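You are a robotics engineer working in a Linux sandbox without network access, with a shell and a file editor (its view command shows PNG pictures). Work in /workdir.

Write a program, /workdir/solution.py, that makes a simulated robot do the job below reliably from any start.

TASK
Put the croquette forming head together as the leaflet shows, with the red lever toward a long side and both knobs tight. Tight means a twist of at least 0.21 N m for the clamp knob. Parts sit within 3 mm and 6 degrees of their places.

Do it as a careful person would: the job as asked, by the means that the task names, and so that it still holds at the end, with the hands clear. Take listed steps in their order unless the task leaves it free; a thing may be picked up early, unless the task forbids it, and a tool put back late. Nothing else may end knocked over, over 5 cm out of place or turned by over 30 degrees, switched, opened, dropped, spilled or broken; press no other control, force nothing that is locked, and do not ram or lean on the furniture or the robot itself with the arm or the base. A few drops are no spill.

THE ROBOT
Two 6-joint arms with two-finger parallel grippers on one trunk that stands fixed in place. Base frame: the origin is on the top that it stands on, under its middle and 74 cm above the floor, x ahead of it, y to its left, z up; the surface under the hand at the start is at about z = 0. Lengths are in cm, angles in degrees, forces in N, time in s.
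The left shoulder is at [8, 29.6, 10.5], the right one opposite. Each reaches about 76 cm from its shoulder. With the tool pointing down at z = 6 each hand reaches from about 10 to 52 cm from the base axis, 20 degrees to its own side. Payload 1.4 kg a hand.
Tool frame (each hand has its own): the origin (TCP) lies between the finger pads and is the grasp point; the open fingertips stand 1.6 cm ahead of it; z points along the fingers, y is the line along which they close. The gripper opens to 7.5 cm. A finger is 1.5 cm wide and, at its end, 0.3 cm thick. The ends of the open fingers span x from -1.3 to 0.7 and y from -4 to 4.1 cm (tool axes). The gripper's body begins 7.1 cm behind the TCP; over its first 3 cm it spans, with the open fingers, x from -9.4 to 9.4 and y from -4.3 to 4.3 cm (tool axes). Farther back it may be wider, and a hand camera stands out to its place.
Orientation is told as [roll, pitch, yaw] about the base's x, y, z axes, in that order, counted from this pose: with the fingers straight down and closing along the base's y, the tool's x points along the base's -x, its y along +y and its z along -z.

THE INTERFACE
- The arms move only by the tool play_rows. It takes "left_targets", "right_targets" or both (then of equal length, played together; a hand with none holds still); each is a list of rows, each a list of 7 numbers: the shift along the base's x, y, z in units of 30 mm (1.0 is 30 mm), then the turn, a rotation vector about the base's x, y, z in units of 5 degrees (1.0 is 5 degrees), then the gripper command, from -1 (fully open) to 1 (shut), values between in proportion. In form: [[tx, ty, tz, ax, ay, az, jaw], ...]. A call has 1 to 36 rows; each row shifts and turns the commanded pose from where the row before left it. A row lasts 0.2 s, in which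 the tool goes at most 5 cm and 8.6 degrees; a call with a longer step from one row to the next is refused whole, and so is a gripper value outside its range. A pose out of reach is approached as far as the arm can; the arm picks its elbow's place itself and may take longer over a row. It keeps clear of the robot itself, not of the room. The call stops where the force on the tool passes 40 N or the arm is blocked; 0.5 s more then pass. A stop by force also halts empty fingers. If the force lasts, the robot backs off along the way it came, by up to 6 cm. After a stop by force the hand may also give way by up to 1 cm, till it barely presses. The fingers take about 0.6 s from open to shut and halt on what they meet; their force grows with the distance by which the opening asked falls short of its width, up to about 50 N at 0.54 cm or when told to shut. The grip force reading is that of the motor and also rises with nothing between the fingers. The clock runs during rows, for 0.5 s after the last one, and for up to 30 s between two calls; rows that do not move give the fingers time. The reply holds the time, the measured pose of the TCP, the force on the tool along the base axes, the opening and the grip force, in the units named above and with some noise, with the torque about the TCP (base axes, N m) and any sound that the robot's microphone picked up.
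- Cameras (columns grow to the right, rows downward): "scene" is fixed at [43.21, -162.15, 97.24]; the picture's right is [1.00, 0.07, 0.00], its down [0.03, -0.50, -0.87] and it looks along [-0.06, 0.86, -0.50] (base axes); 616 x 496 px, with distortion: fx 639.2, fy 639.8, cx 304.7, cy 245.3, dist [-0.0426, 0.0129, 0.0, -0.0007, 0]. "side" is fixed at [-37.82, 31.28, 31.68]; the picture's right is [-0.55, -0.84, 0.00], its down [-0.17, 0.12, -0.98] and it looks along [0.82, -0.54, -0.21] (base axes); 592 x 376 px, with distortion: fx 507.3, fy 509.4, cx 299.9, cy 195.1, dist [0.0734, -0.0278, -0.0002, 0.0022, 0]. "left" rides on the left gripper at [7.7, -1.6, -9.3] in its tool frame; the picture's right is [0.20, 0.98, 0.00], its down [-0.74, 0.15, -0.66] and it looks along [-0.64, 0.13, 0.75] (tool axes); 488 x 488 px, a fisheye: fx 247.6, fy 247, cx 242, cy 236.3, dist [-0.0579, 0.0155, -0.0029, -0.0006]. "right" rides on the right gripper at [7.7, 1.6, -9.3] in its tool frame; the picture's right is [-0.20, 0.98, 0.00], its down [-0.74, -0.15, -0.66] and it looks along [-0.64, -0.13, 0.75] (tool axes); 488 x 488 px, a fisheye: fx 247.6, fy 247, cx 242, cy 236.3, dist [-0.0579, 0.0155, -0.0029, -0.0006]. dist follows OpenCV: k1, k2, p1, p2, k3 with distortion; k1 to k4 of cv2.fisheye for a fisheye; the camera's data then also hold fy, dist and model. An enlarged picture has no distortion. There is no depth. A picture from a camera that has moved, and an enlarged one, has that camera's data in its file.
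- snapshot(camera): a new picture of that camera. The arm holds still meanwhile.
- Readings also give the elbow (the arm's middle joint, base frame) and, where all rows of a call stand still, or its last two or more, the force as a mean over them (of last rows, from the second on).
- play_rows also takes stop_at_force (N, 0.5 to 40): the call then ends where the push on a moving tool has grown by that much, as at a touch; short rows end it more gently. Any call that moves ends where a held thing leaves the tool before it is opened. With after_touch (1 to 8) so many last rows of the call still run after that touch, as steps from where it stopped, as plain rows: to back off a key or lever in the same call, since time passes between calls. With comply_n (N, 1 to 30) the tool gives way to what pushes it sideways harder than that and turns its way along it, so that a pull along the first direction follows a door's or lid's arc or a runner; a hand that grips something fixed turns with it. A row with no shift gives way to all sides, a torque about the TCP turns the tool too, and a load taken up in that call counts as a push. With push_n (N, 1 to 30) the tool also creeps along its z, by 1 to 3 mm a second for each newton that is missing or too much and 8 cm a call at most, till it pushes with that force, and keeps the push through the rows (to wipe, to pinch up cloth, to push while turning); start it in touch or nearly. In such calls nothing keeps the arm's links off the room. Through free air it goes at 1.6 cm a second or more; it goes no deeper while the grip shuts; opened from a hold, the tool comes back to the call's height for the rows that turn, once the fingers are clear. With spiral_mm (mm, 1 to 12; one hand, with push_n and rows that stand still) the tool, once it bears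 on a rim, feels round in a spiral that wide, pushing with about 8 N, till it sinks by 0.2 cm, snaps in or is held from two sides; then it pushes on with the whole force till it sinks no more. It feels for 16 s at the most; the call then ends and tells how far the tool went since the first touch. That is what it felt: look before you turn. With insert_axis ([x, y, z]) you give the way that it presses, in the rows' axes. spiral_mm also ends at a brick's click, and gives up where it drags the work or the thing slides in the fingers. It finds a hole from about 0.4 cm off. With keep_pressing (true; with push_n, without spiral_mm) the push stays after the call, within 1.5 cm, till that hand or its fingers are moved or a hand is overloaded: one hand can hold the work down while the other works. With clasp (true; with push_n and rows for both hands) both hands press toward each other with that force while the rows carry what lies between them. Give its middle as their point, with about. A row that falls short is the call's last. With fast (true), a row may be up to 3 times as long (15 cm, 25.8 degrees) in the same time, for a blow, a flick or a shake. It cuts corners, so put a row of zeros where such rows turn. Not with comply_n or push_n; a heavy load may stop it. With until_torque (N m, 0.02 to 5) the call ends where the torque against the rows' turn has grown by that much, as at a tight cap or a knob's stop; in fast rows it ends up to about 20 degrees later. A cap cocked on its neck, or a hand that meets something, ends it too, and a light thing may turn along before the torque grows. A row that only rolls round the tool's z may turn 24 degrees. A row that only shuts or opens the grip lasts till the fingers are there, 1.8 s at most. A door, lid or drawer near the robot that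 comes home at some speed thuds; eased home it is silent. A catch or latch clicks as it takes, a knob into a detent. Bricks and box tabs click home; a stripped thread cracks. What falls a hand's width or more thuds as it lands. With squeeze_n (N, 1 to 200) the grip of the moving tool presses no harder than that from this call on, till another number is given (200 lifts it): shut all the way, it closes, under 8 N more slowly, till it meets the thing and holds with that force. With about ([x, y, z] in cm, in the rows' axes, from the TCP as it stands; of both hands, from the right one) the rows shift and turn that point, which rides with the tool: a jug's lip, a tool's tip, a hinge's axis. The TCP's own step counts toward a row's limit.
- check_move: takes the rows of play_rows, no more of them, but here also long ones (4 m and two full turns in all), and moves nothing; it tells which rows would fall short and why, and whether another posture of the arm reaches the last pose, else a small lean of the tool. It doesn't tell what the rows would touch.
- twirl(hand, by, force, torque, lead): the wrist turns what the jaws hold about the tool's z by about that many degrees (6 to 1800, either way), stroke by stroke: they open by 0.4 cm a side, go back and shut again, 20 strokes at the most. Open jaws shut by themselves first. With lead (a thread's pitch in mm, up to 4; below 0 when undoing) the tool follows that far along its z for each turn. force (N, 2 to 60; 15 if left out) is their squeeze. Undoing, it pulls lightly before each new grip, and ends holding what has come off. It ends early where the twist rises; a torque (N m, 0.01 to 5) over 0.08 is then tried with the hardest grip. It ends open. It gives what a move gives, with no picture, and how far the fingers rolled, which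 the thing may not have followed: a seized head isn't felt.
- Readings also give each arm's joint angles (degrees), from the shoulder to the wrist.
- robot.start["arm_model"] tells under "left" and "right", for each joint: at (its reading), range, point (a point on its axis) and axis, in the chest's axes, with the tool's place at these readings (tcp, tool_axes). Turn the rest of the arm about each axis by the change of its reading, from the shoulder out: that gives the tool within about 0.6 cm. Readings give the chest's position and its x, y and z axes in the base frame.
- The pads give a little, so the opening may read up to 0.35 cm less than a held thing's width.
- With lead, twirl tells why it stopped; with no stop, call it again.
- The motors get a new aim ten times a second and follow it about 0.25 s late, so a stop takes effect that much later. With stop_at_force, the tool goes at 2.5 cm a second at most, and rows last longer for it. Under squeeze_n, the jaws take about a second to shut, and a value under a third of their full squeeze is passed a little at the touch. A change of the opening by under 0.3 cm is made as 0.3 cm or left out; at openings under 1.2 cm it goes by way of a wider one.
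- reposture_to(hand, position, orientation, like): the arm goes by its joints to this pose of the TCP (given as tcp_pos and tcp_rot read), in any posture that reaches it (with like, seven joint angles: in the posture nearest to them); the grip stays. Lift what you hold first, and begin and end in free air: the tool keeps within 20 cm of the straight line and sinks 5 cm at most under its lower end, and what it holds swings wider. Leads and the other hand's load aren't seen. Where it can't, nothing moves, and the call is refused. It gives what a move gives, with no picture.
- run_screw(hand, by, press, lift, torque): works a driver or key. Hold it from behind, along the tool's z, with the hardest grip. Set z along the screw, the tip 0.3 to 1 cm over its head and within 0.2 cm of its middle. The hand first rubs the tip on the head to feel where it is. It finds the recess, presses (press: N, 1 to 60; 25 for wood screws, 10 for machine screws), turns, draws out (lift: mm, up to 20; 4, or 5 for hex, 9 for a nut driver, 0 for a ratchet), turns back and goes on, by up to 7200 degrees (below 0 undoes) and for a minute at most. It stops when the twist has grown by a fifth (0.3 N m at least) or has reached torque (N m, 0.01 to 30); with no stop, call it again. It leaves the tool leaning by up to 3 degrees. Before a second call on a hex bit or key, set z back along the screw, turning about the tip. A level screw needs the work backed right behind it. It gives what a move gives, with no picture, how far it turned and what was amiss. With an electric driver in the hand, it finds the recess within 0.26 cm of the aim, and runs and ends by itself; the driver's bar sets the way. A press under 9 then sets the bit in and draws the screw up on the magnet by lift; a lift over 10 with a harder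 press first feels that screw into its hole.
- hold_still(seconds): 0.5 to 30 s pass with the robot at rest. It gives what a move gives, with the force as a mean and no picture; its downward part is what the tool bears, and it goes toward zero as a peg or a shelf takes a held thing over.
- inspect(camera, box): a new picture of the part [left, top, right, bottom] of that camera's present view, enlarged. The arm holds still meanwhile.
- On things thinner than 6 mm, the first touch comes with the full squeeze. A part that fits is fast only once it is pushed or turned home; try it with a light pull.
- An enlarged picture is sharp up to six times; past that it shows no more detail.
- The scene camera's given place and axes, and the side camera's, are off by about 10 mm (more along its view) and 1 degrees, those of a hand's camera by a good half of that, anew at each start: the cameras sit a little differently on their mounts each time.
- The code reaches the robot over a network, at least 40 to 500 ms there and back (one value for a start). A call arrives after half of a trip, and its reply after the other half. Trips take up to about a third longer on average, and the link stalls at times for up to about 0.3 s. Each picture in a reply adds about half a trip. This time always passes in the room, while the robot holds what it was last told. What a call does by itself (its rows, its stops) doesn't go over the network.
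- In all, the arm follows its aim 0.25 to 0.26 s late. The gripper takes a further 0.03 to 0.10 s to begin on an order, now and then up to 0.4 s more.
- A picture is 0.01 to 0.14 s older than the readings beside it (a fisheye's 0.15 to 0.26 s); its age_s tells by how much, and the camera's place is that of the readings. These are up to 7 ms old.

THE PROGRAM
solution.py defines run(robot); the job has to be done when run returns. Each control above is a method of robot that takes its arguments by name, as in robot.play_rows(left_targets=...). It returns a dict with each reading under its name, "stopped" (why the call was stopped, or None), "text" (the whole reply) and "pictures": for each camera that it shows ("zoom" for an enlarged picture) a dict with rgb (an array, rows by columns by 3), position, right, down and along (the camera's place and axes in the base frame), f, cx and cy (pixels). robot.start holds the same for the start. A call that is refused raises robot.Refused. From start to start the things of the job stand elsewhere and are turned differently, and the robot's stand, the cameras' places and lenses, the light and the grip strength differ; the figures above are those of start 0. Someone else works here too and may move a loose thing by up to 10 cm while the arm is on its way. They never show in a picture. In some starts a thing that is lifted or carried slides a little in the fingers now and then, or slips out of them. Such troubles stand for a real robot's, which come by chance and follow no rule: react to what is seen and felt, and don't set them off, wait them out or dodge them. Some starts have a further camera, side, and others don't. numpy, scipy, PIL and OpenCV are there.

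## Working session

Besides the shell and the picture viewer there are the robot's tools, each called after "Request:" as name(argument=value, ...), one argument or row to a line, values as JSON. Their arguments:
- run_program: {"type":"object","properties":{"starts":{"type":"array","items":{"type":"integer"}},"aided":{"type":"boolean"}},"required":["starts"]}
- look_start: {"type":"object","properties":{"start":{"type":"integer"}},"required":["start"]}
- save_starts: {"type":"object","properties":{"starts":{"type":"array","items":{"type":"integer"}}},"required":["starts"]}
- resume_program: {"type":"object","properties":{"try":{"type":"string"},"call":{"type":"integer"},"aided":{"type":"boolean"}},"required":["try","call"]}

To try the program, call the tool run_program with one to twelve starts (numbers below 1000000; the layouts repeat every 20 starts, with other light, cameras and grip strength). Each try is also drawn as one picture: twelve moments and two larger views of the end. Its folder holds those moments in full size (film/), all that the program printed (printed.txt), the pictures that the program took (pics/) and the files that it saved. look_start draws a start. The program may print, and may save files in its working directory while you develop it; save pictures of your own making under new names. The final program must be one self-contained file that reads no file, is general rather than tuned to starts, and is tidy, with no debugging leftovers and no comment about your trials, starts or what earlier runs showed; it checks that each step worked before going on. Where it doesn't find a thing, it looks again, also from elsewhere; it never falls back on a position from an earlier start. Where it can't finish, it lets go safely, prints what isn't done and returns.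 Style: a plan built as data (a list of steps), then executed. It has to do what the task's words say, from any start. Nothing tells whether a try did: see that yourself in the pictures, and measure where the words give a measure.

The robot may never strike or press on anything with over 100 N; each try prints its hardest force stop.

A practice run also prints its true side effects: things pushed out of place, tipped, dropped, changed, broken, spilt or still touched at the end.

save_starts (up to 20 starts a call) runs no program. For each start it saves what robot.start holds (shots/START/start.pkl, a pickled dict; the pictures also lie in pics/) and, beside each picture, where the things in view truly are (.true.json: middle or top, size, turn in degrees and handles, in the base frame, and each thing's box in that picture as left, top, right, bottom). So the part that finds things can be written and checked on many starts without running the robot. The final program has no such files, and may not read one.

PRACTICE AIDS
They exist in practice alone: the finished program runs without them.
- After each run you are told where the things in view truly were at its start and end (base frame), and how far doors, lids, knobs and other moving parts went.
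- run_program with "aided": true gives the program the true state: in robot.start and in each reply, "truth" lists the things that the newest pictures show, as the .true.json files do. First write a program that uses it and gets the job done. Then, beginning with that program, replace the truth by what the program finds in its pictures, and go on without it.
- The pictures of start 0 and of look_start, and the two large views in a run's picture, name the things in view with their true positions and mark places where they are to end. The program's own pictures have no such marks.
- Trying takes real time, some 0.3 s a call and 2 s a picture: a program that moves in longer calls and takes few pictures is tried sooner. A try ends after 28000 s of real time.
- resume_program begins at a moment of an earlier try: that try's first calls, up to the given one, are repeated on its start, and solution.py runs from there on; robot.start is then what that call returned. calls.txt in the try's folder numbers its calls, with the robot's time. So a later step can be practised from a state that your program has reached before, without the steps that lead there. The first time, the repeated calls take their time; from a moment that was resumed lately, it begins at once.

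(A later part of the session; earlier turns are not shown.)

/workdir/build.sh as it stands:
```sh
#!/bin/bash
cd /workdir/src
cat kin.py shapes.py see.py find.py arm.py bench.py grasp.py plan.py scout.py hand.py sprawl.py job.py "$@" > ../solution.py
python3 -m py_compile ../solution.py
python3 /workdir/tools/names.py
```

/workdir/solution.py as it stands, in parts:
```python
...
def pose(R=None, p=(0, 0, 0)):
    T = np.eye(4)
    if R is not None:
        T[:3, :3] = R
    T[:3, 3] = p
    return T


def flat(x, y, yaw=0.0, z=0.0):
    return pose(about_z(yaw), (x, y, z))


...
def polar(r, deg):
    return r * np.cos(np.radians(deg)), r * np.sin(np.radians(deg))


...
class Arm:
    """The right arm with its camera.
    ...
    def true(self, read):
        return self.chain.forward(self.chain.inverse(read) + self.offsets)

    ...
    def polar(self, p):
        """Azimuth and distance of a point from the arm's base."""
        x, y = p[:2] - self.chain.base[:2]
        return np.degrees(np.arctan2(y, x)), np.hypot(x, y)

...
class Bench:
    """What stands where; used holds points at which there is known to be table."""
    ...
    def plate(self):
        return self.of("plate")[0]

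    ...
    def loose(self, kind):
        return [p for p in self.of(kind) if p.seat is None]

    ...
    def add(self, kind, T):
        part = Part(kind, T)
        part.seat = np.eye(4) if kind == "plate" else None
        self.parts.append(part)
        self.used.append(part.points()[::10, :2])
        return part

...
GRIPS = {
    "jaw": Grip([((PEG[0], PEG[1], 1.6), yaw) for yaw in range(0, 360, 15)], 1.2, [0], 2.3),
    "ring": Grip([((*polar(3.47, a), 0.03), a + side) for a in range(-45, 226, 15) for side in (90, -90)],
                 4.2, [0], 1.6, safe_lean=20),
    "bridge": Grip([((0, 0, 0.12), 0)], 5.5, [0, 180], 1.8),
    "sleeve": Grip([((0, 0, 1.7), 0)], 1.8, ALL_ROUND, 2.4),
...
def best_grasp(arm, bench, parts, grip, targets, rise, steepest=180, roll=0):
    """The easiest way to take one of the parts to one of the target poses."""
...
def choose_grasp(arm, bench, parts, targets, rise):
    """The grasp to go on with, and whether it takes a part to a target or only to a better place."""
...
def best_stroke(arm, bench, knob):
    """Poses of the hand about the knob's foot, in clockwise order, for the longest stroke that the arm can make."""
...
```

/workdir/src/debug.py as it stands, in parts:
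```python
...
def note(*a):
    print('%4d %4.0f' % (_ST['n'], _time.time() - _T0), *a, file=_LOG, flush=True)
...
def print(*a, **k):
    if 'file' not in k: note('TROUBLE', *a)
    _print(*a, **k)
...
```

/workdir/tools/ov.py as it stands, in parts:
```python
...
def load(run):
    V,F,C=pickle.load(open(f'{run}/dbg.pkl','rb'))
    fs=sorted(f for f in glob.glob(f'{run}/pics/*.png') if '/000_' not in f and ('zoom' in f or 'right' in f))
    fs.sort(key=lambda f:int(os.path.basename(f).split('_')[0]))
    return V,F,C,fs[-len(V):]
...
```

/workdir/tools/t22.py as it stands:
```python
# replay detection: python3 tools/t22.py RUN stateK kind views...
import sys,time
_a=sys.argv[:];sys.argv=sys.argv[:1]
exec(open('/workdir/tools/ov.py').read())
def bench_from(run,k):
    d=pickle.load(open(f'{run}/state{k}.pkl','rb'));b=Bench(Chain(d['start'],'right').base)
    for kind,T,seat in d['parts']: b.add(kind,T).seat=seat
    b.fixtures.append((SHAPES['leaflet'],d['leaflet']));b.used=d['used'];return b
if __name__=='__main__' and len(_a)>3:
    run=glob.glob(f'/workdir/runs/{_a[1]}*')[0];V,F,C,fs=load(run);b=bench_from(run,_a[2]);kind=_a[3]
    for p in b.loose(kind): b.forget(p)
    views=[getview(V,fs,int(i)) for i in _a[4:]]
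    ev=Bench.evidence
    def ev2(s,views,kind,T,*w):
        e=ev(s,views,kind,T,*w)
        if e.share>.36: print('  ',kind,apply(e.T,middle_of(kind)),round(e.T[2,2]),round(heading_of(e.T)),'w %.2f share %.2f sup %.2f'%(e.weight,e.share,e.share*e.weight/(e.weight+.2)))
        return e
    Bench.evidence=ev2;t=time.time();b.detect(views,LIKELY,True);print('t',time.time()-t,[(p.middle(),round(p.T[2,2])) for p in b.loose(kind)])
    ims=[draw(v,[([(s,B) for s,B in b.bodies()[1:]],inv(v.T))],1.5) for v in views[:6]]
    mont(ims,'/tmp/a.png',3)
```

```bash
cd /workdir && cat > /tmp/d39.py <<'EOF'
D = {
124:"45.2 -30.2 3.6 -43;42.4 -28.7 3.1 138;45.4 -33.3 3.1 -103;47.7 -28.4 3.1 17;47.9 -31.5 3.1 -42;42.6 -31.9 3.1 -162;45 -27 3.1 78;46.7 -28.5 4.7 137;45.1 -30.1 5.3 -43;45.1 -30.2 6.6 0;45.1 -30.2 7.5 0;51 -35.4 3.2 0;39.4 -24.8 3.2 0;39.4 -24.9 6.7 0;50.9 -35.4 6.7 0",
125:"36 -13.5 3.6 -48;33.4 -11.9 3.1 132;33.3 -15 3.1 -168;38.8 -12.1 3.1 12;38.7 -15.2 3.1 -48;35.9 -16.7 3.1 -107;36.2 -10.4 3.1 71;37.7 -12.2 4.7 132;36 -13.6 5.3 131;36.1 -13.5 6.6 0;36.1 -13.6 7.5 0;30.9 -7.6 3.2 0;41.3 -19.3 3.2 0;41.2 -19.4 6.7 0;30.9 -7.7 6.7 0",
126:"40.4 -12.4 3.6 -40;43.2 -13.7 3.1 -40;37.5 -11.2 3.1 139;37.8 -14.3 3.1 -161;40.7 -15.5 3.1 -100;42.8 -10.5 3.1 20;40 -9.3 3.1 79;38.9 -14.1 4.7 -40;40.3 -12.4 5.3 -40;40.3 -12.4 6.6 0;40.3 -12.4 7.5 0;46.4 -17.4 3.2 0;34.5 -7.3 3.2 0;34.4 -7.3 6.7 0;46.3 -17.4 6.7 0",
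127:"46.5 -17.2 3.6 -37;48.9 -15.3 3.1 24;47 -20.4 3.1 -95;49.4 -18.4 3.1 -36;43.5 -16.2 3.1 142;45.9 -14.2 3.1 82;44.1 -19.3 3.1 -157;47.7 -15.6 4.7 143;46.6 -17.3 5.3 -37;46.6 -17.4 6.6 0;46.6 -17.4 7.5 0;52.8 -22 3.2 0;40.3 -12.5 3.2 0;52.8 -21.9 6.7 0;40.3 -12.6 6.7 0",
128:"50.6 -18.7 3.6 -42;50.3 -15.6 3.1 78;50.8 -21.8 3.1 -101;48 -20.5 3.1 -161;53.4 -20.1 3.1 -41;53.1 -17 3.1 19;47.7 -17.4 3.1 137;51.9 -17.1 4.7 139;50.5 -18.7 5.3 -42;50.5 -18.7 6.6 0;50.5 -18.6 7.5 0;56.5 -23.9 3.2 0;44.8 -13.5 3.2 0;56.4 -23.9 6.7 0;44.8 -13.5 6.7 0",
129:"41.9 -12.5 3.6 -34;39 -11.6 3.1 146;44.2 -10.4 3.1 27;41.3 -9.5 3.1 87;44.9 -13.5 3.1 -34;39.6 -14.6 3.1 -154;42.6 -15.6 3.1 -94;43.2 -10.9 4.7 146;41.9 -12.5 5.3 -34;42 -12.6 6.6 0;42 -12.6 7.5 0;48.5 -16.9 3.2 0;35.5 -8.1 3.2 0;35.5 -8.1 6.7 0;48.4 -16.8 6.7 0",
130:"39.2 -14.3 3.6 -43;36.4 -12.9 3.1 137;41.8 -12.5 3.1 17;39 -11.1 3.1 77;39.4 -17.4 3.1 -103;41.9 -15.7 3.1 -43;36.6 -16 3.1 -163;40.7 -12.6 4.7 137;39.2 -14.3 5.3 -43;39.2 -14.2 6.6 0;39.2 -14.2 7.5 0;33.5 -8.9 3.2 0;44.9 -19.6 3.2 0;33.5 -9 6.7 0;44.9 -19.6 6.7 0",
131:"40.5 -12.2 3.6 -44;37.7 -10.8 3.1 136;43.1 -10.6 3.1 17;40.4 -9.1 3.1 76;40.6 -15.4 3.1 -102;37.9 -14 3.1 -164;43.3 -13.7 3.1 -43;42.1 -10.7 4.7 136;40.6 -12.2 5.3 -44;40.5 -12.2 6.6 0;40.4 -12.3 7.5 0;46.2 -17.6 3.2 0;34.9 -6.8 3.2 0;46.2 -17.6 6.7 0;34.9 -6.8 6.7 0",
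132:"41.7 -20 3.6 -45;44.3 -18.3 3.1 15;41.6 -16.9 3.1 75;39.1 -21.7 3.1 -165;44.4 -21.5 3.1 -43;38.9 -18.5 3.1 135;41.8 -23.1 3.1 -103;43.2 -18.4 4.7 135;41.7 -20 5.3 -45;41.7 -20.1 6.6 0;41.7 -20.1 7.5 0;36.2 -14.5 3.2 0;47.3 -25.5 3.2 0;36.2 -14.5 6.7 0;47.3 -25.5 6.7 0",
133:"39.7 -14 3.6 -48;37 -12.4 3.1 132;42.4 -12.6 3.1 13;42.3 -15.7 3.1 -47;39.6 -17.2 3.1 -106;39.7 -10.9 3.1 72;37 -15.6 3.1 -168;41.3 -12.5 4.7 133;39.7 -14 5.3 -48;39.6 -14.1 6.6 0;39.6 -14.1 7.5 0;34.5 -8.3 3.2 0;45 -19.8 3.2 0;34.5 -8.3 6.7 0;45 -19.8 6.7 0",
134:"40.7 -14 3.6 -48;40.7 -10.9 3.1 72;43.3 -12.5 3.1 12;40.6 -17.1 3.1 -107;43.3 -15.7 3.1 -48;38 -12.4 3.1 132;37.9 -15.5 3.1 -168;42.1 -12.5 4.7 133;40.6 -13.9 5.3 -48;40.6 -14 6.6 0;40.6 -14 7.5 0;35.4 -8.2 3.2 0;46 -19.8 3.2 0;45.9 -19.8 6.7 0;35.4 -8.2 6.7 0",
135:"43.5 -24.4 3.6 -40;46.3 -25.8 3.1 -39;43.8 -27.6 3.1 -100;41 -26.3 3.1 -161;43.2 -21.3 3.1 80;46.1 -22.6 3.1 20;40.7 -23.2 3.1 139;44.9 -22.9 4.7 139;43.5 -24.4 5.3 -41;43.5 -24.4 6.6 0;43.5 -24.5 7.5 0;49.5 -29.5 3.2 0;37.6 -19.3 3.2 0;37.6 -19.4 6.7 0;49.5 -29.5 6.7 0"}
EOF
python3 tools/t42.py /tmp/d39.py; ls runs/039_start128/pics | wc -l; ls runs/039_start128/pics | head -20; awk '{print $1,$2,$4}' runs/039_start128/calls.txt | awk 'NR>1{d=$2-p; if (d>9) print $0, "gap", d} {p=$2}' | head -70
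```

```text
[[ 2.99  0.89  3.1 ]
 [ 0.02 -2.16  4.7 ]
 [ 0.    0.    5.3 ]
 [ 7.8   0.    3.2 ]]
124 worst offset mm 1.5 worst turn deg 1
125 worst offset mm 2.0 worst turn deg 1
126 worst offset mm 1.3 worst turn deg 1
127 worst offset mm 2.2 worst turn deg 2
128 worst offset mm 1.4 worst turn deg 1
129 worst offset mm 2.3 worst turn deg 1
130 worst offset mm 1.1 worst turn deg 0
131 worst offset mm 1.4 worst turn deg 2
132 worst offset mm 1.0 worst turn deg 2
133 worst offset mm 1.4 worst turn deg 2
134 worst offset mm 1.9 worst turn deg 1
135 worst offset mm 1.7 worst turn deg 1
636
000_left.json
000_left.png
000_right.json
000_right.png
000_scene.json
000_scene.png
000_side.json
000_side.png
006_zoom.json
006_zoom.png
009_zoom.json
009_zoom.png
013_right.json
013_right.png
016_right.json
016_right.png
018_right.json
018_right.png
021_right.json
021_right.png
41 91.6 play_rows gap 14.4
53 139.4 play_rows gap 29.8
388 731.9 play_rows gap 9.2
433 836.6 play_rows gap 13.1
894 1825.1 play_rows gap 23.3
983 2049.3 play_rows gap 9.1
```

View /workdir/runs/039_start128/film.png

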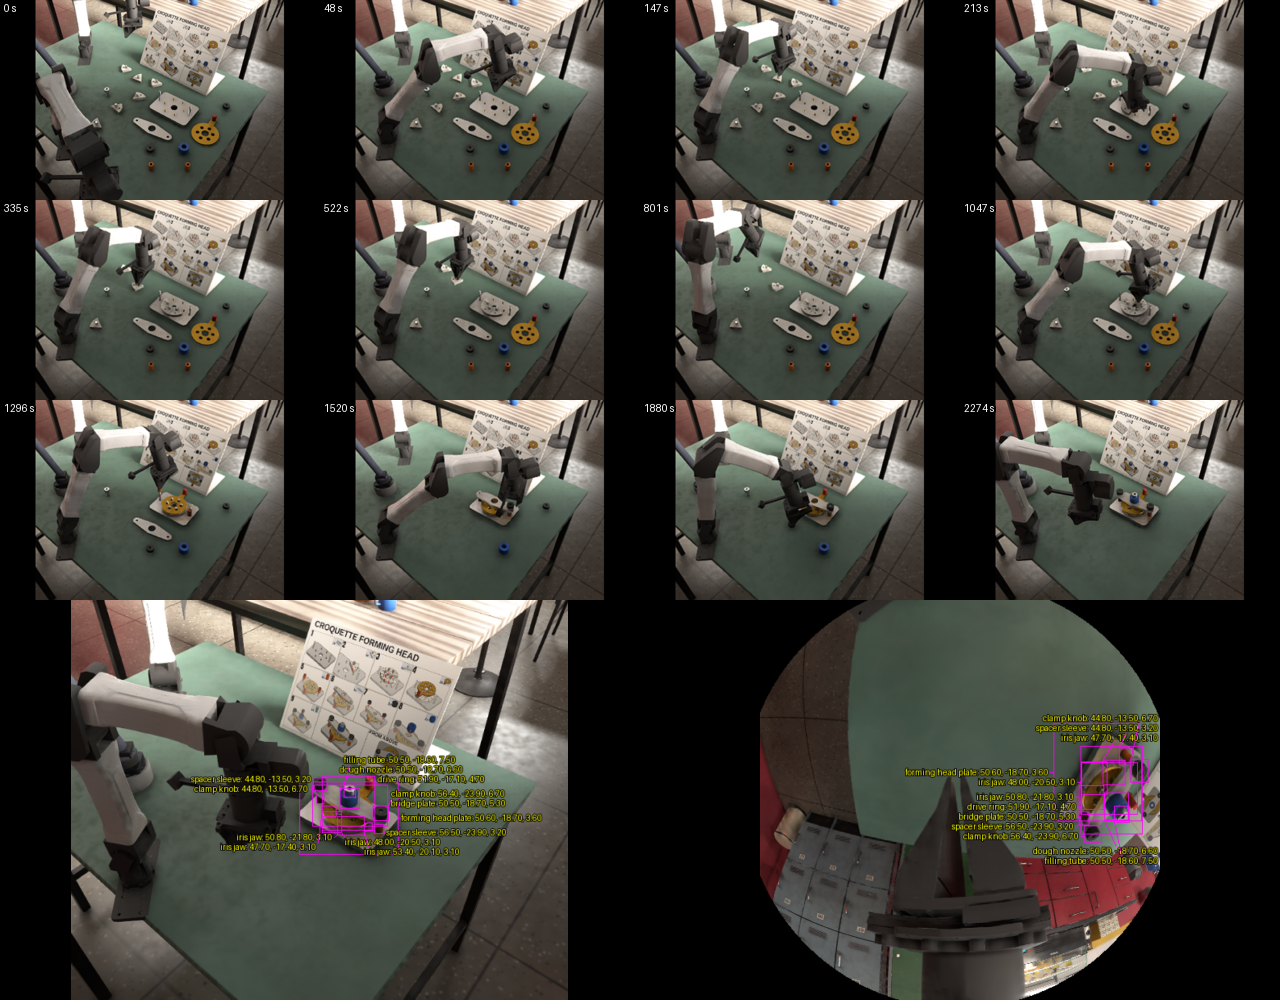

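View /workdir/runs/039_start127/film.png

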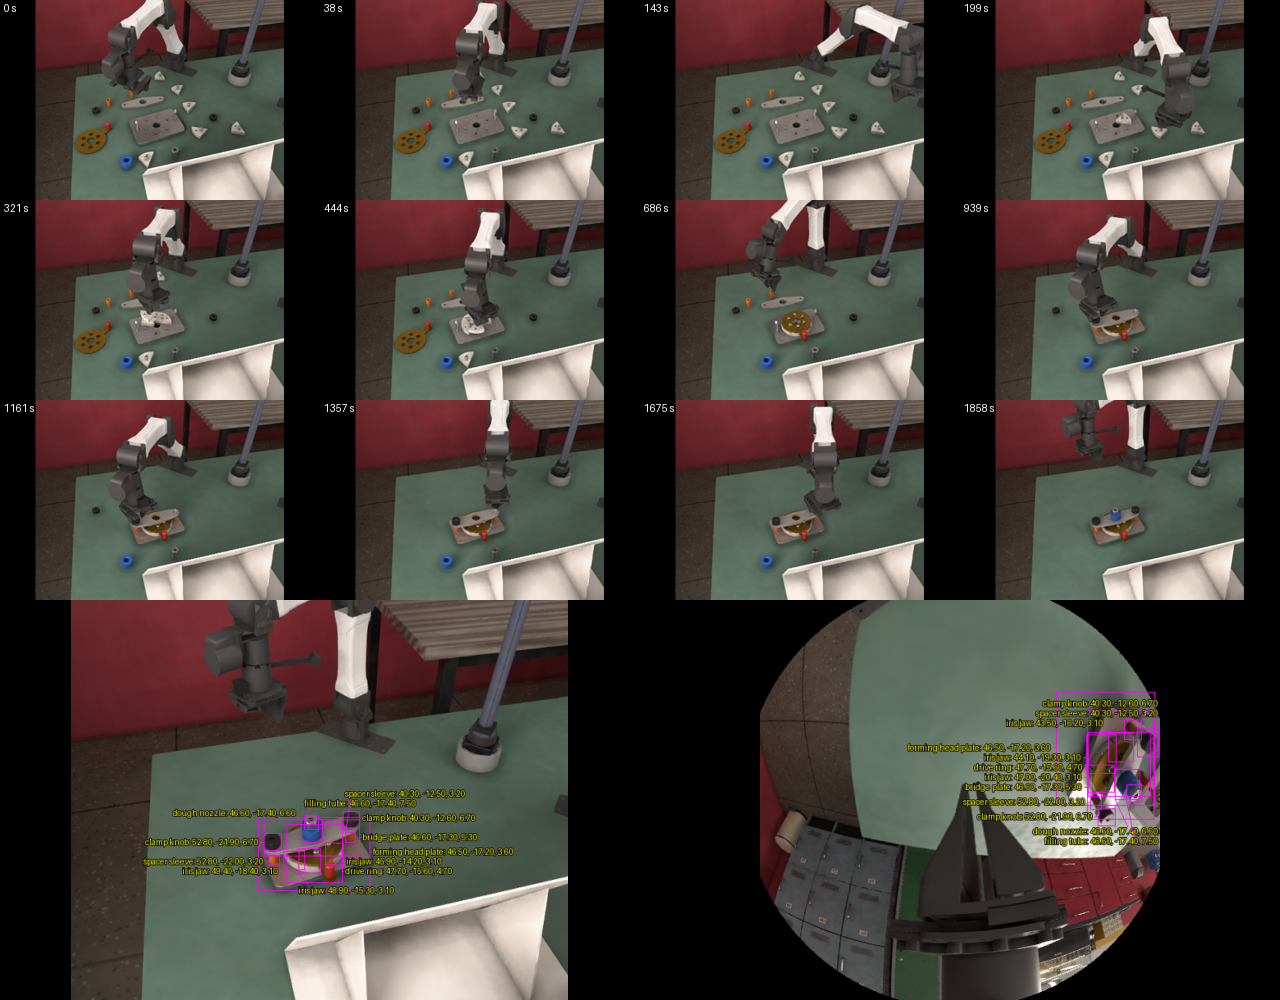

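```bash
cd /workdir && cat tools/mont.py | head -30; awk '$2>320 && $2<900 && ($4=="inspect"||$4=="snapshot"){printf "%s:%s ", $1, $2}' runs/039_start128/calls.txt; echo; cat tools/t38.py | head -50; ls shots | head -30
```

```text
import sys
from PIL import Image, ImageDraw
def mont(files,out,cols=3,size=None):
    ims=[Image.open(f).convert('RGB') if isinstance(f,str) else f for f in files]
    if size: ims=[i.resize((size,int(i.height*size/i.width)),Image.LANCZOS) for i in ims]
    w=max(i.width for i in ims);h=max(i.height for i in ims)
    W=Image.new('RGB',(w*min(cols,len(ims)),h*((len(ims)+cols-1)//cols)))
    for k,i in enumerate(ims):
        W.paste(i,((k%cols)*w,(k//cols)*h))
        if isinstance(files[k],str): ImageDraw.Draw(W).text(((k%cols)*w+3,(k//cols)*h+3),files[k].split('/')[-1],fill=(255,255,0))
    W.save(out)
if __name__=='__main__':
    a=sys.argv[1:]
    mont(a[3:],a[0],int(a[1]),int(a[2]) or None)
157:325.5 159:328.8 170:348.4 171:348.6 173:353.4 179:361.2 181:364.6 192:384.5 193:384.7 195:389.6 201:397.3 203:400.7 214:420.5 215:420.6 217:425.5 224:434.5 226:437.8 237:457.1 239:460.5 241:464.6 243:467.9 245:471.4 247:476.9 249:480.4 251:483.6 253:486.9 255:494.0 256:494.3 257:494.6 260:501.7 262:506.5 264:510.7 270:518.6 272:521.9 283:541.8 285:546.6 292:555.4 294:558.7 304:577.3 306:582.0 312:590.0 314:593.4 325:613.1 327:618.0 333:625.6 335:629.0 346:648.7 348:653.4 354:661.1 356:664.4 367:684.0 369:687.5 371:691.9 373:695.1 375:698.6 377:704.2 379:707.7 381:711.0 383:714.0 385:719.9 387:722.7 391:738.5 393:742.6 396:748.2 398:751.6 400:756.2 402:759.5 404:763.4 406:767.6 408:771.3 410:774.6 412:779.4 414:782.9 416:786.4 418:790.0 420:797.9 422:800.8 424:806.0 426:809.7 428:816.4 430:820.0 432:823.5 436:842.8 438:846.9 440:850.5 448:863.2 459:881.2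 461:884.5 463:888.0 465:893.3 467:896.8 
# converts dev-run case dumps: t38.py RUN n  -> cases/RUN_n.pkl
import sys;_c=sys.argv[:];sys.argv=sys.argv[:1]
exec(open('/workdir/tools/t22.py').read())
run=glob.glob(f'/workdir/runs/{_c[1]}*')[0];V,F,C,fs=load(run)
for n in _c[2:]:
    d=pickle.load(open(f'{run}/case{n}.pkl','rb'))
    st=pickle.load(open(sorted(glob.glob(f'{run}/state*.pkl'))[0],'rb'))
    d['arm']['start']=st['start']
    d['views']=[{k:x for k,x in getview(V,fs,i).__dict__.items() if k not in('image','field','hidden')} for i in d['ids']]
    pickle.dump(d,open(f'/workdir/cases/{_c[1]}_{n}.pkl','wb'))
0
1
10
104
11
12
13
14
15
16
17
18
19
2
3
4
5
6
7
8
9
```

```bash
cd /workdir && P=runs/039_start128/pics; python3 tools/mont.py /tmp/m128.png 6 260 $(for n in 157 159 170 179 181 192 201 203 214 224 226 237 260 262 270 272 292 312 333 354 367 448 459 461; do ls $P/${n}_*.png; done); cat > tools/t43.py <<'EOF'
import sys, pickle, time, importlib.util, numpy as np
spec=importlib.util.spec_from_file_location('sol', sys.argv[1]); S=importlib.util.module_from_spec(spec); spec.loader.exec_module(S)
import json,glob
class Rb: pass
for st in map(int,sys.argv[2:]):
    r=Rb(); r.start=pickle.load(open(f'/workdir/shots/{st}/start.pkl','rb'))
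    arm=S.Arm(r); bench=S.Bench(arm.chain.base)
    things={}
    for f in glob.glob(f'/workdir/shots/{st}/pics/*.true.json'):
        d=json.load(open(f)); 
        if st==int(sys.argv[2]) and not things: print(str(d)[:600])
        for t in (d if isinstance(d,list) else d.get('things',[])): things[(t['name'],tuple(np.round(t.get('middle',t.get('top')),0)))]=t
    print(st,len(things))
EOF
python3 tools/t43.py solution.py 8; grep -l "choose_grasp" tools/*.py
```

```text
{'time_s': 0.0, 'things': [{'name': 'forming head plate', 'centre': [50.6, -18.7, 3.6], 'size': [19.0, 13.0, 7.2], 'yaw': -42.0, 'tilt': 0, 'foot_top_z': [0.0, 7.2], 'box': [276, 211, 356, 256]}, {'name': 'iris jaw', 'centre': [17.2, -24.8, 1.5], 'size': [5.6, 5.5, 3.0], 'yaw': 140.0, 'tilt': 0, 'foot_top_z': [0.0, 3.0], 'box': [180, 239, 193, 253]}, {'name': 'iris jaw', 'centre': [34.8, -9.6, 1.5], 'size': [5.6, 5.5, 3.0], 'yaw': 39.0, 'tilt': 0, 'foot_top_z': [0.0, 3.0], 'box': [252, 220, 273, 233]}, {'name': 'iris jaw', 'centre': [25.0, -15.6, 1.5], 'size': [5.6, 5.5, 3.0], 'yaw': -21.0, 't
tools/t15.pyls: cannot access 'runs/039_start128/pics/157_*.png': No such file or directory
ls: cannot access 'runs/039_start128/pics/159_*.png': No such file or directory
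ls: cannot access 'runs/039_start128/pics/170_*.png': No such file or directory
ls: cannot access 'runs/039_start128/pics/179_*.png': No such file or directory
ls: cannot access 'runs/039_start128/pics/181_*.png': No such file or directory
ls: cannot access 'runs/039_start128/pics/192_*.png': No such file or directory
ls: cannot access 'runs/039_start128/pics/203_*.png': No such file or directory
ls: cannot access 'runs/039_start128/pics/214_*.png': No such file or directory
ls: cannot access 'runs/039_start128/pics/226_*.png': No such file or directory
ls: cannot access 'runs/039_start128/pics/237_*.png': No such file or directory
ls: cannot access 'runs/039_start128/pics/262_*.png': No such file or directory
ls: cannot access 'runs/039_start128/pics/270_*.png': No such file or directory
ls: cannot access 'runs/039_start128/pics/312_*.png': No such file or directory
ls: cannot access 'runs/039_start128/pics/367_*.png': No such file or directory
ls: cannot access 'runs/039_start128/pics/448_*.png': No such file or directory
AttributeError: 'NoneType' object has no attribute 'rint'

The above exception was the direct cause of the following exception:

Traceback (most recent call last):
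  File "/workdir/tools/t43.py", line 12, in <module>
    for t in (d if isinstance(d,list) else d.get('things',[])): things[(t['name'],tuple(np.round(t.get('middle',t.get('top')),0)))]=t
                                                                                        ~~~~~~~~^^^^^^^^^^^^^^^^^^^^^^^^^^^^^^^^
TypeError: loop of ufunc does not support argument 0 of type NoneType which has no callable rint method
```

View /tmp/m128.png

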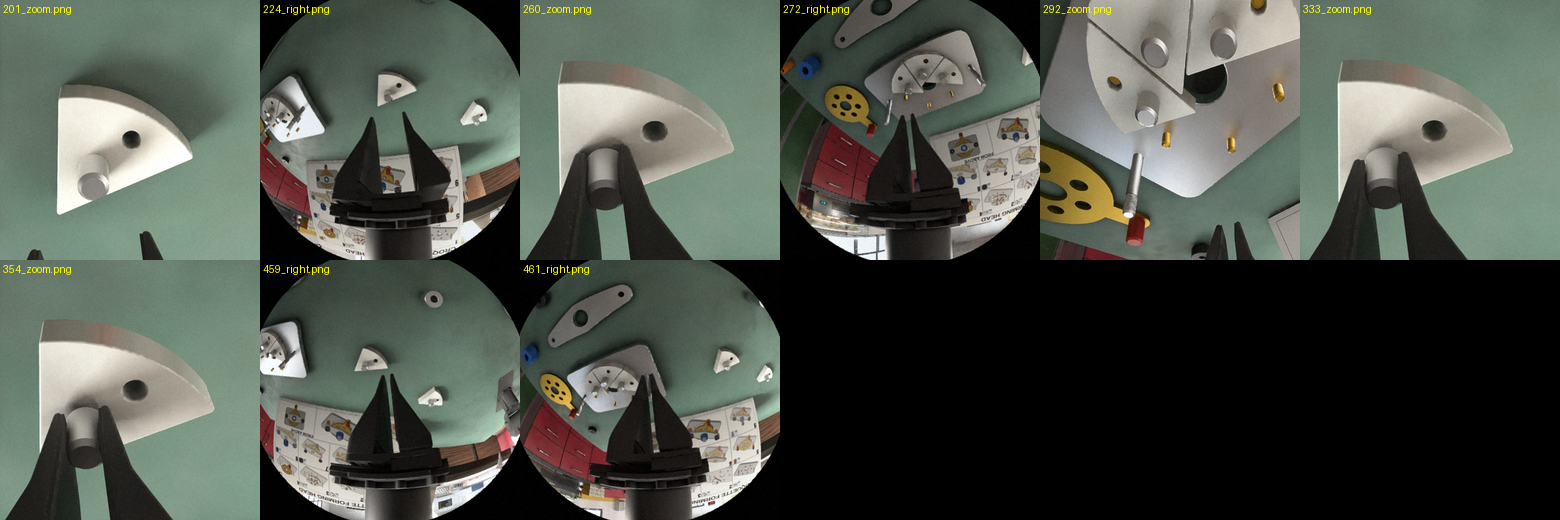

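```bash
cd /workdir && cat > tools/t43.py <<'EOF'
import sys, pickle, time, importlib.util, numpy as np, json, glob
spec=importlib.util.spec_from_file_location('sol', sys.argv[1]); S=importlib.util.module_from_spec(spec); spec.loader.exec_module(S)
KIND={'forming head plate':'plate','iris jaw':'jaw','drive ring':'ring','bridge plate':'bridge','dough nozzle':'nozzle','filling tube':'tube','spacer sleeve':'sleeve','clamp knob':'knob'}
OFF={'jaw':(2.99,0.9,0),'ring':(0.0,-2.1,0)}
class Rb: pass
def world(st, push=0.0):
    r=Rb(); r.start=pickle.load(open(f'/workdir/shots/{st}/start.pkl','rb'))
    arm=S.Arm(r); bench=S.Bench(arm.chain.base); things={}
    for f in glob.glob(f'/workdir/shots/{st}/pics/*.true.json'):
        for t in json.load(open(f))['things']: things[(t['name'],tuple(np.round(t['centre'],0)))]=t
    for t in things.values():
        if t['name'] in KIND:
            k=KIND[t['name']]; T=S.flat(*t['centre'][:2],t['yaw'])@S.pose(p=-np.array(OFF.get(k,(0,0,0))))
            if k=='plate':
                az,rad=arm.polar(T[:3,3]); T=S.pose(p=(*S.polar(push,az),0))@T
            bench.add(k,T)
    return arm,bench
if __name__=='__main__':
  push=float(sys.argv[2])
  for st in map(int,sys.argv[3:]):
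    arm,bench=world(st,push); out=[]
    for step in S.PLAN:
        if isinstance(step,S.Screwing):
            try: out.append('stroke%d'%len(S.best_stroke(arm,bench,last)))
            except S.Trouble: out.append('stroke!')
            continue
        parts=bench.loose(step.kind); targets=[bench.plate.T@s for s in step.seats]; log=[]
        if not parts: out.append('-'); continue
        for k in range(5):
            d=S.best_grasp(arm,bench,parts,S.GRIPS[step.kind],targets,step.depth+1.2,S.STEEPEST_FITTING)
            if hasattr(S,'DETOUR_COSTS'): g,direct=S.choose_grasp(arm,bench,parts,targets,step.depth+1.2,S.DETOUR_COSTS[k])
            else: g,direct=S.choose_grasp(arm,bench,parts,targets,step.depth+1.2)
            log.append('%.1f'%d.cost)
            if g is S.NO_GRASP: log.append('NONE'); g=None; break
            g.part.T=g.target
            if direct: break
        else: log.append('LOOP')
        last=g.part if g else parts[0]
        last.seat=step.seats[0]; last.T=bench.plate.T@last.seat
        out.append(step.kind[:2]+':'+'>'.join(log))
    print(st,'r=%.1f'%arm.polar(bench.plate.T[:3,3])[1],' '.join(out),flush=True)
EOF
(timeout 280 python3 tools/t43.py solution.py 0 8 > /tmp/a.txt; timeout 200 python3 tools/t43.py solution.py 2 8 >> /tmp/a.txt) & (timeout 200 python3 tools/t43.py solution.py 1 8 > /tmp/b.txt;  timeout 200 python3 tools/t43.py solution.py 0 7 0 3 >> /tmp/b.txt); wait; cat /tmp/a.txt /tmp/b.txt
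```

```text
8 r=46.0 ja:0.4 ja:1.2 ja:0.8 ja:0.7 ja:1.3 ja:2.8 ri:1.4 sl:1.2 sl:1.5 br:inf>0.9 kn:0.4 stroke19 kn:inf>0.8 stroke13 no:0.4 tu:0.6
8 r=48.0 ja:0.6 ja:1.3 ja:0.8 ja:0.7 ja:1.5 ja:4.2>1.4 ri:1.4 sl:1.2 sl:1.5 br:1.5 kn:0.4 stroke19 kn:inf>0.8 stroke9 no:0.6 tu:0.6
8 r=47.0 ja:0.6 ja:0.9 ja:0.7 ja:0.7 ja:1.1 ja:3.0>1.4 ri:1.4 sl:1.2 sl:1.5 br:2.0 kn:0.4 stroke19 kn:inf>0.8 stroke11 no:0.4 tu:0.6
7 r=42.5 ja:0.3 ja:1.2 ja:0.9 ja:0.9 ja:1.1 ja:inf>0.9 ri:10.1>1.0 sl:1.0 sl:1.4 br:2.8 kn:0.2 stroke19 kn:0.5 stroke13 no:inf>0.4 tu:0.8
0 r=41.7 ja:0.2 ja:0.6 ja:0.5 ja:0.5 ja:0.6 ja:1.2 ri:1.1 sl:1.0 sl:1.2 br:0.8 kn:0.2 stroke19 kn:0.4 stroke17 no:inf>0.3 tu:inf>0.4
3 r=43.0 ja:0.3 ja:0.9 ja:1.3 ja:0.9 ja:0.6 ja:1.0 ri:1.4 sl:1.4 sl:1.5 br:0.7 kn:0.6 stroke13 kn:0.8 stroke19 no:0.4 tu:0.5
```

```bash
cd /workdir && grep -n "leaflet" src/shapes.py; cat src/cfg.py; sed -n 1,129p src/debug.py; sed -i "s/az,rad=arm.polar(T\[:3,3\]); T=S.pose(p=(\*S.polar(push,az),0))@T/az,rad=arm.polar(T[:3,3]); T=S.pose(p=(*S.polar(push,az),0))@T@S.flat(0,0,float(__import__('os').environ.get('FLIP',0)))/" tools/t43.py; (FLIP=180 timeout 100 python3 tools/t43.py solution.py 0 8 > /tmp/a.txt) & (FLIP=180 timeout 100 python3 tools/t43.py solution.py 2 8 > /tmp/b.txt); wait; cat /tmp/a.txt /tmp/b.txt
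```

```text
205:def leaflet_shape():
206:    """The leaflet on its leaning stand, with the lines between its drawings."""
210:    leaflet = Shape().line([on_board(-21, 29.6), on_board(-21, 0), on_board(21, 0), on_board(21, 29.6)], 0.4)
212:        leaflet.line([on_board(-20, up), on_board(20, up)], 1.0)
214:        leaflet.line([on_board(x, 1), on_board(x, 26.5)], 1.0)
216:    leaflet.slabs.append(Solid(np.array(corners)))
217:    return leaflet
221:    "leaflet": leaflet_shape(),
ATTEMPTS=6
SKIP=(11,13)
DROPS={'second sleeve':1,'bridge':2,'nozzle':1,'filling':2}
DROP_SPAN={'bridge':(0.3,0.9),'sleeve':(0.55,0.95),'nozzle':(0.5,0.95),'tube':(0.5,0.95),'knob':(0.5,0.95)}
DROP_TIP={}
_POS={20: [39.81, -29.7, 11.78], 21: [39.7, -29.65, 11.93], 23: [39.85, -29.67, 11.76], 25: [39.76, -29.66, 11.83], 29: [39.58, -29.64, 11.94], 31: [39.8, -29.66, 11.8], 35: [39.76, -29.66, 11.78], 37: [39.91, -29.74, 11.64], 38: [39.64, -29.79, 11.93], 55: [39.76, -29.69, 11.78], 99: [39.7, -29.71, 11.89], 104: [39.83, -29.7, 11.62]}
_run2=run
def run(robot):
    global SKIP,DROPS,DROP_SPAN,DROP_TIP
    s=[k for k,v in _POS.items() if v==list(robot.start['right_tcp_pos'])][0]
    if s in (35,38):
        SKIP=(7,8,9,10,11,12,13,14,15)
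        DROPS={'jaw 2':1,'jaw 4':1,'jaw 6':1,'drive':2}
        DROP_SPAN={'jaw':(0.1,0.7),'ring':(0.35,0.75)}
        DROP_TIP={'jaw':0.7}
    if s in (55,99,104):
        SKIP=(7,8,9,10,11,12,13,14,15); DROPS={}
    if s in (20,21,29,31,37):
        SKIP=(10,11,12,13,14,15)
    _run2(robot)


# ================= development layer (not part of the final program)
import pickle as _pk, time as _time, traceback as _tb, os as _os
np.set_printoptions(precision=2, suppress=True, linewidth=220)
_LOG = open('log.txt', 'w'); _T0 = _time.time(); _VIEWS = []; _FITS = []; _DEG = np.array([1, 1, 1, 57.3, 57.3, 57.3]); _ST = {'n': 0, 'job': None, 'truth': []}
tilt_of = lambda T: np.degrees(np.arccos(min(1.0, abs(T[2, 2]))))
def note(*a):
    print('%4d %4.0f' % (_ST['n'], _time.time() - _T0), *a, file=_LOG, flush=True)
class _Robot:
    def __init__(s, r): s.r = r; s.start = r.start; s.Refused = r.Refused; s.calls = []; s.C = read_pose(r.start, 'right'); s.chain = Chain(r.start, 'right') if 'arm_model' in r.start else Chain(_pk.load(open(RESUME, 'rb'))['start'], 'right')
    def __getattr__(s, n):
        def f(**k):
            r = getattr(s.r, n)(**k); _ST['n'] += 1
            for row in k.get('right_targets', ()):
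                s.C = pose(turn(np.radians(5 * np.array(row[3:6]))) @ s.C[:3, :3], s.C[:3, 3] + 3 * np.array(row[:3]))
            if r.get('stopped') or 'out of reach' in r.get('text', ''): s.C = read_pose(r, 'right')
            r['cmd'] = np.degrees(s.chain.inverse(s.C))
            s.calls.append((n, {a: b for a, b in k.items() if 'targets' not in a}, {a: b for a, b in r.items() if a not in ('pictures', 'text')}))
            odd = [l for l in r.get('text', '').split('\n') if l.strip() and not l.startswith(('t:', 'left_', 'right_', 'chest', 'right joints allow', 'left joints allow'))]
            if odd and n not in ('inspect', 'snapshot'): note('TEXT', [l[:400] for l in odd])
            if _ST['n'] >= STOP_AT: raise KeyError('stop')
            if r.get('stopped'): note('STOPPED', r['stopped'][:90], r.get('right_tcp_pos'), 'w', r.get('right_grip_width'))
            if np.linalg.norm(r.get('right_force', 0)) > 15: note('FORCE', r['right_force'])
            return r
        return f
_look = Arm.look
def _look2(s, box=None):
    v = _look(s, box); v.id = len(_VIEWS)
    _VIEWS.append({k: x for k, x in v.__dict__.items() if k not in ('rgb', 'image', 'field', 'hidden')} | {'n': _ST['n'], 'mount': s.mount}); return v
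Arm.look = _look2
_NAME = {id(s): k for k, s in SHAPES.items()}
_fit_edges = fit_edges
def fit_edges(view, bodies, X, spread, others=(), reach=10, prior=None, rivals=None):
    f = _fit_edges(view, bodies, X, spread, others, reach, prior, rivals)
    if _ST.get('rec') and hasattr(view, 'id'):
        nm = lambda B: [(_NAME.get(id(s)), b) for s, b in B if id(s) in _NAME]
        _FITS.append((view.id, nm(bodies), f.X, nm(others), f.share, X if prior is None else prior, spread))
        note('   fit v%d %s share %.2f n %d' % (view.id, _NAME.get(id(bodies[0][0])), f.share, f.count), gap(X if prior is None else prior, f.X) * _DEG)
    return f
def _wrap(cls, name, after=None, before=None):
    old = getattr(cls, name)
    def f(s, *a, **k):
        if before: before(s, *a, **k)
        r = old(s, *a, **k)
        if after: after(s, r, *a, **k)
        return r
    setattr(cls, name, f)
def _base(A, B): return np.r_[B[:3, 3] - A[:3, 3], np.degrees(turn_of(B[:3, :3] @ A[:3, :3].T))]
_F = lambda arm: np.array(arm.reply.get('right_force'))
def _quiet(cls, name):
    old = getattr(cls, name)
    def f(*a, **k):
        was = _ST.get('rec'); _ST['rec'] = False
        try: return old(*a, **k)
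        finally: _ST['rec'] = was
    setattr(cls, name, f)
for _c, _n in ((Bench, 'detect'), (Bench, 'review'), (Scout, 'survey'), (Scout, 'find_plate_again')): _quiet(_c, _n)
_wrap(Arm, 'settle', lambda s, r, T, *a: note('   settle', _base(T, s.tool()), _F(s), 'q', np.degrees(s.chain.inverse(s.read())).round(), 'cmd-q', (s.reply['cmd'] - np.degrees(s.chain.inverse(s.read()))).round(1)))
_wrap(Arm, 'calibrate', lambda s, r, S, F, P: note('calibrate', len(S), len(F), np.degrees(s.offsets), gap(s.given_mount, s.mount) * _DEG, 'rms', np.array([gap(s.chain.forward(q + s.offsets) @ s.mount, r @ inv(f.X)) for q, f in S]).std(0) * _DEG))
_wrap(Arm, 'lower', lambda s, r, T: note('   lower', _base(T, s.tool()), _F(s)))
_wrap(Arm, 'touch_down', lambda s, r, m: note('   touched', s.tool()[:3, 3], s.goal()[:3, 3], _F(s)))
_wrap(Hand, 'pick', lambda s, r, g, w: note('  picked w %.2f' % s.arm.opening(), 'hold vs plan', gap(inv(g.hand), s.hold) * _DEG), lambda s, g, w: note('  pick', g.part.kind, 'cost %.1f' % g.cost, 'az/r', np.array(s.arm.polar(g.part.middle())), 'q', np.degrees(s.arm.joints(g.part.T @ g.hand)).round(), 'lean %.0f' % tilt_of(g.hand)))
_wrap(Hand, 'slid_hold', lambda s, r, *a: note('  SLID?', gap(s.hold, r) * _DEG))
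_wrap(Hand, 'set_down', None, lambda s, T: note('  SETDOWN', s.part.kind, _describe(s.part.kind, T)))
_wrap(Fitter, 'level', lambda s, r, T: note('  level', gap(T, s.arm.tool() @ s.hand.hold) * _DEG, _F(s.arm)))
_wrap(Fitter, 'insert', None, lambda s, T: note('  insert'))
_wrap(Fitter, 'check_seat', None, lambda s, *a: note('  check'))
_wrap(Screwer, 'sight_knob', lambda s, r, *a: note('  KNOB height %.2f' % r, 'plate', s.bench.plate.T[:2, 3], round(yaw_of(s.bench.plate.T), 1)))
_wrap(Screwer, 'run_down', lambda s, r, *a: note('  RUN %.2f' % r, 'w', s.arm.opening()))
_wrap(Screwer, 'tighten', lambda s, r, f, st, idle: note('  TIGHTEN', r, 'idle %.2f' % idle, np.array([c[2]['right_ft_torque'][2] for c in _ST['robot'].calls[_ST['t0']:]])), lambda s, *a: _ST.update(t0=len(_ST['robot'].calls)))
_wrap(Bench, 'forget', None, lambda s, p: note('  FORGET', p.kind, p.middle()))
_wrap(Bench, 'add', lambda s, p, *a: note('  part', p.kind, p.middle()[:2], round(yaw_of(p.T)), round(p.T[2, 2], 1)))
_wrap(Scout, 'search', lambda s, r, *p: note('SEARCHED', s.bench.missing()), lambda s, *p: note('SEARCH', *p))
_wrap(Scout, 'survey', lambda s, r: note('SURVEYED', s.bench.missing()))
_wrap(Scout, 'find_plate_again', lambda s, r: note('REPLATE', gap(_ST['pl'], s.bench.plate.T) * _DEG), lambda s: _ST.update(pl=s.bench.plate.T))
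def _describe(kind, T): return '%s up %s tilt %.0f minz %.2f' % (apply(T, middle_of(kind)).round(1), T[:3, 2].round(2), np.degrees(np.arccos(T[2, 2].clip(-1, 1))), apply(T, SHAPES[kind].points)[:, 2].min())
_find_askew = find_askew
def find_askew(views, bench, kind, centre):
    was, _ST['rec'], out, ev = _ST.get('rec'), False, [], Bench.evidence
    def ev2(s, views, kind, T, *w):
        e = ev(s, views, kind, T, *w); out.append((round(e.share, 2), round(e.weight, 1), len(out), _describe(kind, T))); return e
    Bench.evidence = ev2; a = _ST['jobb'].arm
    _pk.dump(dict(parts=[(p.kind, p.T, p.seat) for p in bench.parts], leaflet=bench.fixtures[1][1], used=bench.used, kind=kind, c=centre, ids=[v.id for v in views], arm=dict(offsets=a.offsets, mount=a.mount)), open('case%d.pkl' % _ST['n'], 'wb'))
    try: T = _find_askew(views, bench, kind, centre)
    finally: _ST['rec'], Bench.evidence = was, ev
    note('ASKEW', kind, 'near', centre, len(views), 'views ->', T is not None and _describe(kind, T))
    for o in sorted(out, reverse=True)[:3]: note('     cand', *o)
    return T
_wrap(Rescuer, 'close_on', lambda s, r, p, g: note('  SNATCHED w %.2f' % s.arm.opening(), _describe(p.kind, p.T), gap(p.T @ g.hand, s.arm.tool()) * _DEG, _F(s.arm)), lambda s, p, g: note('  SNATCH open %.1f roll %.0f width' % (g.opening, np.degrees(gap(inv(g.hold), g.hand)[3])), g.grip.width, 'z', (p.T @ g.hand)[:3, 2], 'y', (p.T @ g.hand)[:3, 1], 'q', np.degrees(s.arm.joints(p.T @ g.hand)).round()))
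_wrap(Rescuer, 'rake_out', lambda s, r, p: note('  RAKED'), lambda s, p: note('  RAKE', _describe(p.kind, p.T)))
_wrap(Job, 'look_on_seat', None, lambda s, step, views: note('ONSEAT', [np.array(s.bench.evidence(views, step.kind, s.bench.plate.T @ seat)[:2]) for seat in step.seats], s.bench.missing()))
_wrap(Fitter, 'check_jaws', None, lambda s: note('JAWCHECK'))
def _stock(job, step, troubled):
    _ST['jobb'] = job
    if job.bench.parts and not troubled: _save(job, PLAN.index(step))
    note('STEP', PLAN.index(step), step.name, 'AGAIN' * troubled)
_wrap(Job, 'take_stock', None, _stock)
_misalignment = misalignment
def misalignment(kind, miss):
    r = _misalignment(kind, miss); note('  MISS %.3f' % r, miss * _DEG); return r
_print = print
def print(*a, **k):
    if 'file' not in k: note('TROUBLE', *a)
    _print(*a, **k)
def _save(job, k):
    a, b = job.arm, job.bench
    _pk.dump(dict(offsets=a.offsets, mount=a.mount, given=a.given_mount, aim=a.aim, asked=a.asked, parts=[(p.kind, p.T, p.seat) for p in b.parts], done={n: b.parts.index(p) for n, p in job.done.items() if p in b.parts}, leaflet=b.fixtures[1][1], used=b.used, n=_ST['n'], start={k: x for k, x in _ST['start'].items() if k != 'pictures'} | {'pictures': {'right': _ST['start']['pictures']['right']}}), open('state%d.pkl' % k, 'wb'))
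def _restore(robot, fn):
    d = _pk.load(open(fn, 'rb')); robot.start = _ST['start'] = d['start']; job = Job(robot); a, b = job.arm, job.bench
    a.offsets, a.mount, a.aim, a.asked = d['offsets'], d['mount'], d['aim'], d['asked']
    for kind, T, seat in d['parts']: b.add(kind, T).seat = seat
    job.done = {n: b.parts[i] for n, i in d['done'].items()}
    b.fixtures.append((SHAPES['leaflet'], d['leaflet'])); b.used = d['used']; _ST['n'] = d['n']
    a.reply = robot.hold_still(seconds=0.5)
    return job
RESUME = None; SKIP = (); STOP_AT = 10**9
_run = run
def run(robot):
    robot = _ST['robot'] = _Robot(robot); _ST['start'] = robot.start; _ST['rec'] = True
    PLAN[:] = [s for k, s in enumerate(PLAN) if k not in SKIP]
    try:
        if RESUME:
            job = _restore(robot, RESUME); job.work(); job.withdraw(); print([s.name for s in job.pending()])
        else: _run(robot)
    except Exception as e:
        note('FAILED', repr(e), _tb.format_exc()[-900:]); print('FAILED', repr(e))
    print('calls', _ST['n'], 'time', round(_time.time() - _T0), 'cpu', round(_time.process_time()), 'MB', __import__('resource').getrusage(0).ru_maxrss // 1000)
    _pk.dump((_VIEWS, _FITS, robot.calls), open('dbg.pkl', 'wb'))
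8 r=46.0 ja:0.3 ja:0.7 ja:1.3 ja:3.1>1.6 ja:1.3 ja:0.9 ri:1.4 sl:1.5 sl:1.2 br:1.1 kn:0.8 stroke13 kn:inf>0.4 stroke19 no:0.4 tu:0.6
8 r=48.0 ja:0.4 ja:1.1 ja:1.3 ja:2.1 ja:1.5 ja:3.6>1.8 ri:1.4 sl:1.5 sl:1.2 br:1.3 kn:0.8 stroke9 kn:inf>0.4 stroke19 no:0.6 tu:0.6
```

```bash
cd /workdir && sed -i "/'rake_out'/d" src/debug.py && cp src/cfg.py src/cfg_drop.py && cat > src/cfg.py <<'EOF'
STOP_AT=205
_best_grasp=best_grasp
def best_grasp(arm,bench,parts,grip,targets,rise,steepest=180,roll=0):
    g=_best_grasp(arm,bench,parts,grip,targets,rise,steepest,roll)
    if steepest<100: note('DIRECT %.2f'%g.cost,'shift',arm.shift)
    return g
EOF
./build.sh debug.py cfg.py
```

```text
(no output)
```

Request:
run_program(
  starts=[128],
  aided=true,
)

```text
start 128: the program ran to its end; ended at 418 s after 206 calls; force stops 0; side effects: none; picture: runs/040_start128/film.png
truly, at the start (base frame, cm): forming head plate middle [50.6, -18.7, 3.6], turned -42.0 degrees; iris jaw middle [17.2, -24.8, 1.5], turned 140.0 degrees; iris jaw middle [34.8, -9.6, 1.5], turned 39.0 degrees; iris jaw middle [25.0, -15.6, 1.5], turned -21.0 degrees; iris jaw middle [29.5, 13.4, 1.5], turned 167.0 degrees; iris jaw middle [44.5, -0.1, 1.5], turned 165.0 degrees; iris jaw middle [35.8, 4.0, 1.5], turned 114.0 degrees; drive ring middle [62.6, -31.8, 1.7], turned 141.0 degrees; bridge plate middle [39.9, -29.1, 0.5], turned -40.0 degrees; dough nozzle middle [51.1, -41.0, 1.7], turned 78.0 degrees; filling tube middle [20.7, -6.3, 2.2], turned 62.0 degrees; spacer sleeve middle [38.3, -47.2, 1.6], turned -98.0 degrees; spacer sleeve middle [51.2, -48.6, 1.6], turned -25.0 degrees; clamp knob middle [38.4, -39.1, 0.9], turned -1.0 degrees; clamp knob middle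 [74.1, -19.7, 0.9], turned 152.0 degrees; forming head leaflet middle [58.6, 10.2, 13.3], turned -44.0 degrees
truly, at the end (base frame, cm): forming head plate middle [50.6, -18.7, 3.6], turned -42.0 degrees; iris jaw middle [17.2, -24.8, 1.5], turned 140.0 degrees; iris jaw middle [50.9, -21.8, 3.1], turned -102.0 degrees; iris jaw middle [48.1, -20.5, 3.1], turned -162.0 degrees; iris jaw middle [29.5, 13.4, 1.5], turned 167.0 degrees; iris jaw middle [35.0, -1.9, 1.5], turned -180.0 degrees; iris jaw middle [47.8, -17.3, 3.1], turned 138.0 degrees; drive ring middle [62.6, -31.8, 1.7], turned 141.0 degrees; bridge plate middle [39.9, -29.1, 0.5], turned -40.0 degrees; dough nozzle middle [51.1, -41.0, 1.7], turned 78.0 degrees; filling tube middle [20.7, -6.3, 2.2], turned 62.0 degrees; spacer sleeve middle [38.3, -47.2, 1.6], turned -98.0 degrees; spacer sleeve middle [51.2, -48.6, 1.6], turned -25.0 degrees; clamp knob middle [38.4, -39.1, 0.9], turned -1.0 degrees; clamp knob middle [74.1, -19.7, 0.9], turned 152.0 degrees; forming head leaflet middle [58.6, 10.2, 13.3], turned -44.0 degrees
FAILED KeyError('stop')
calls 206 time 392 cpu 71 MB 470
```

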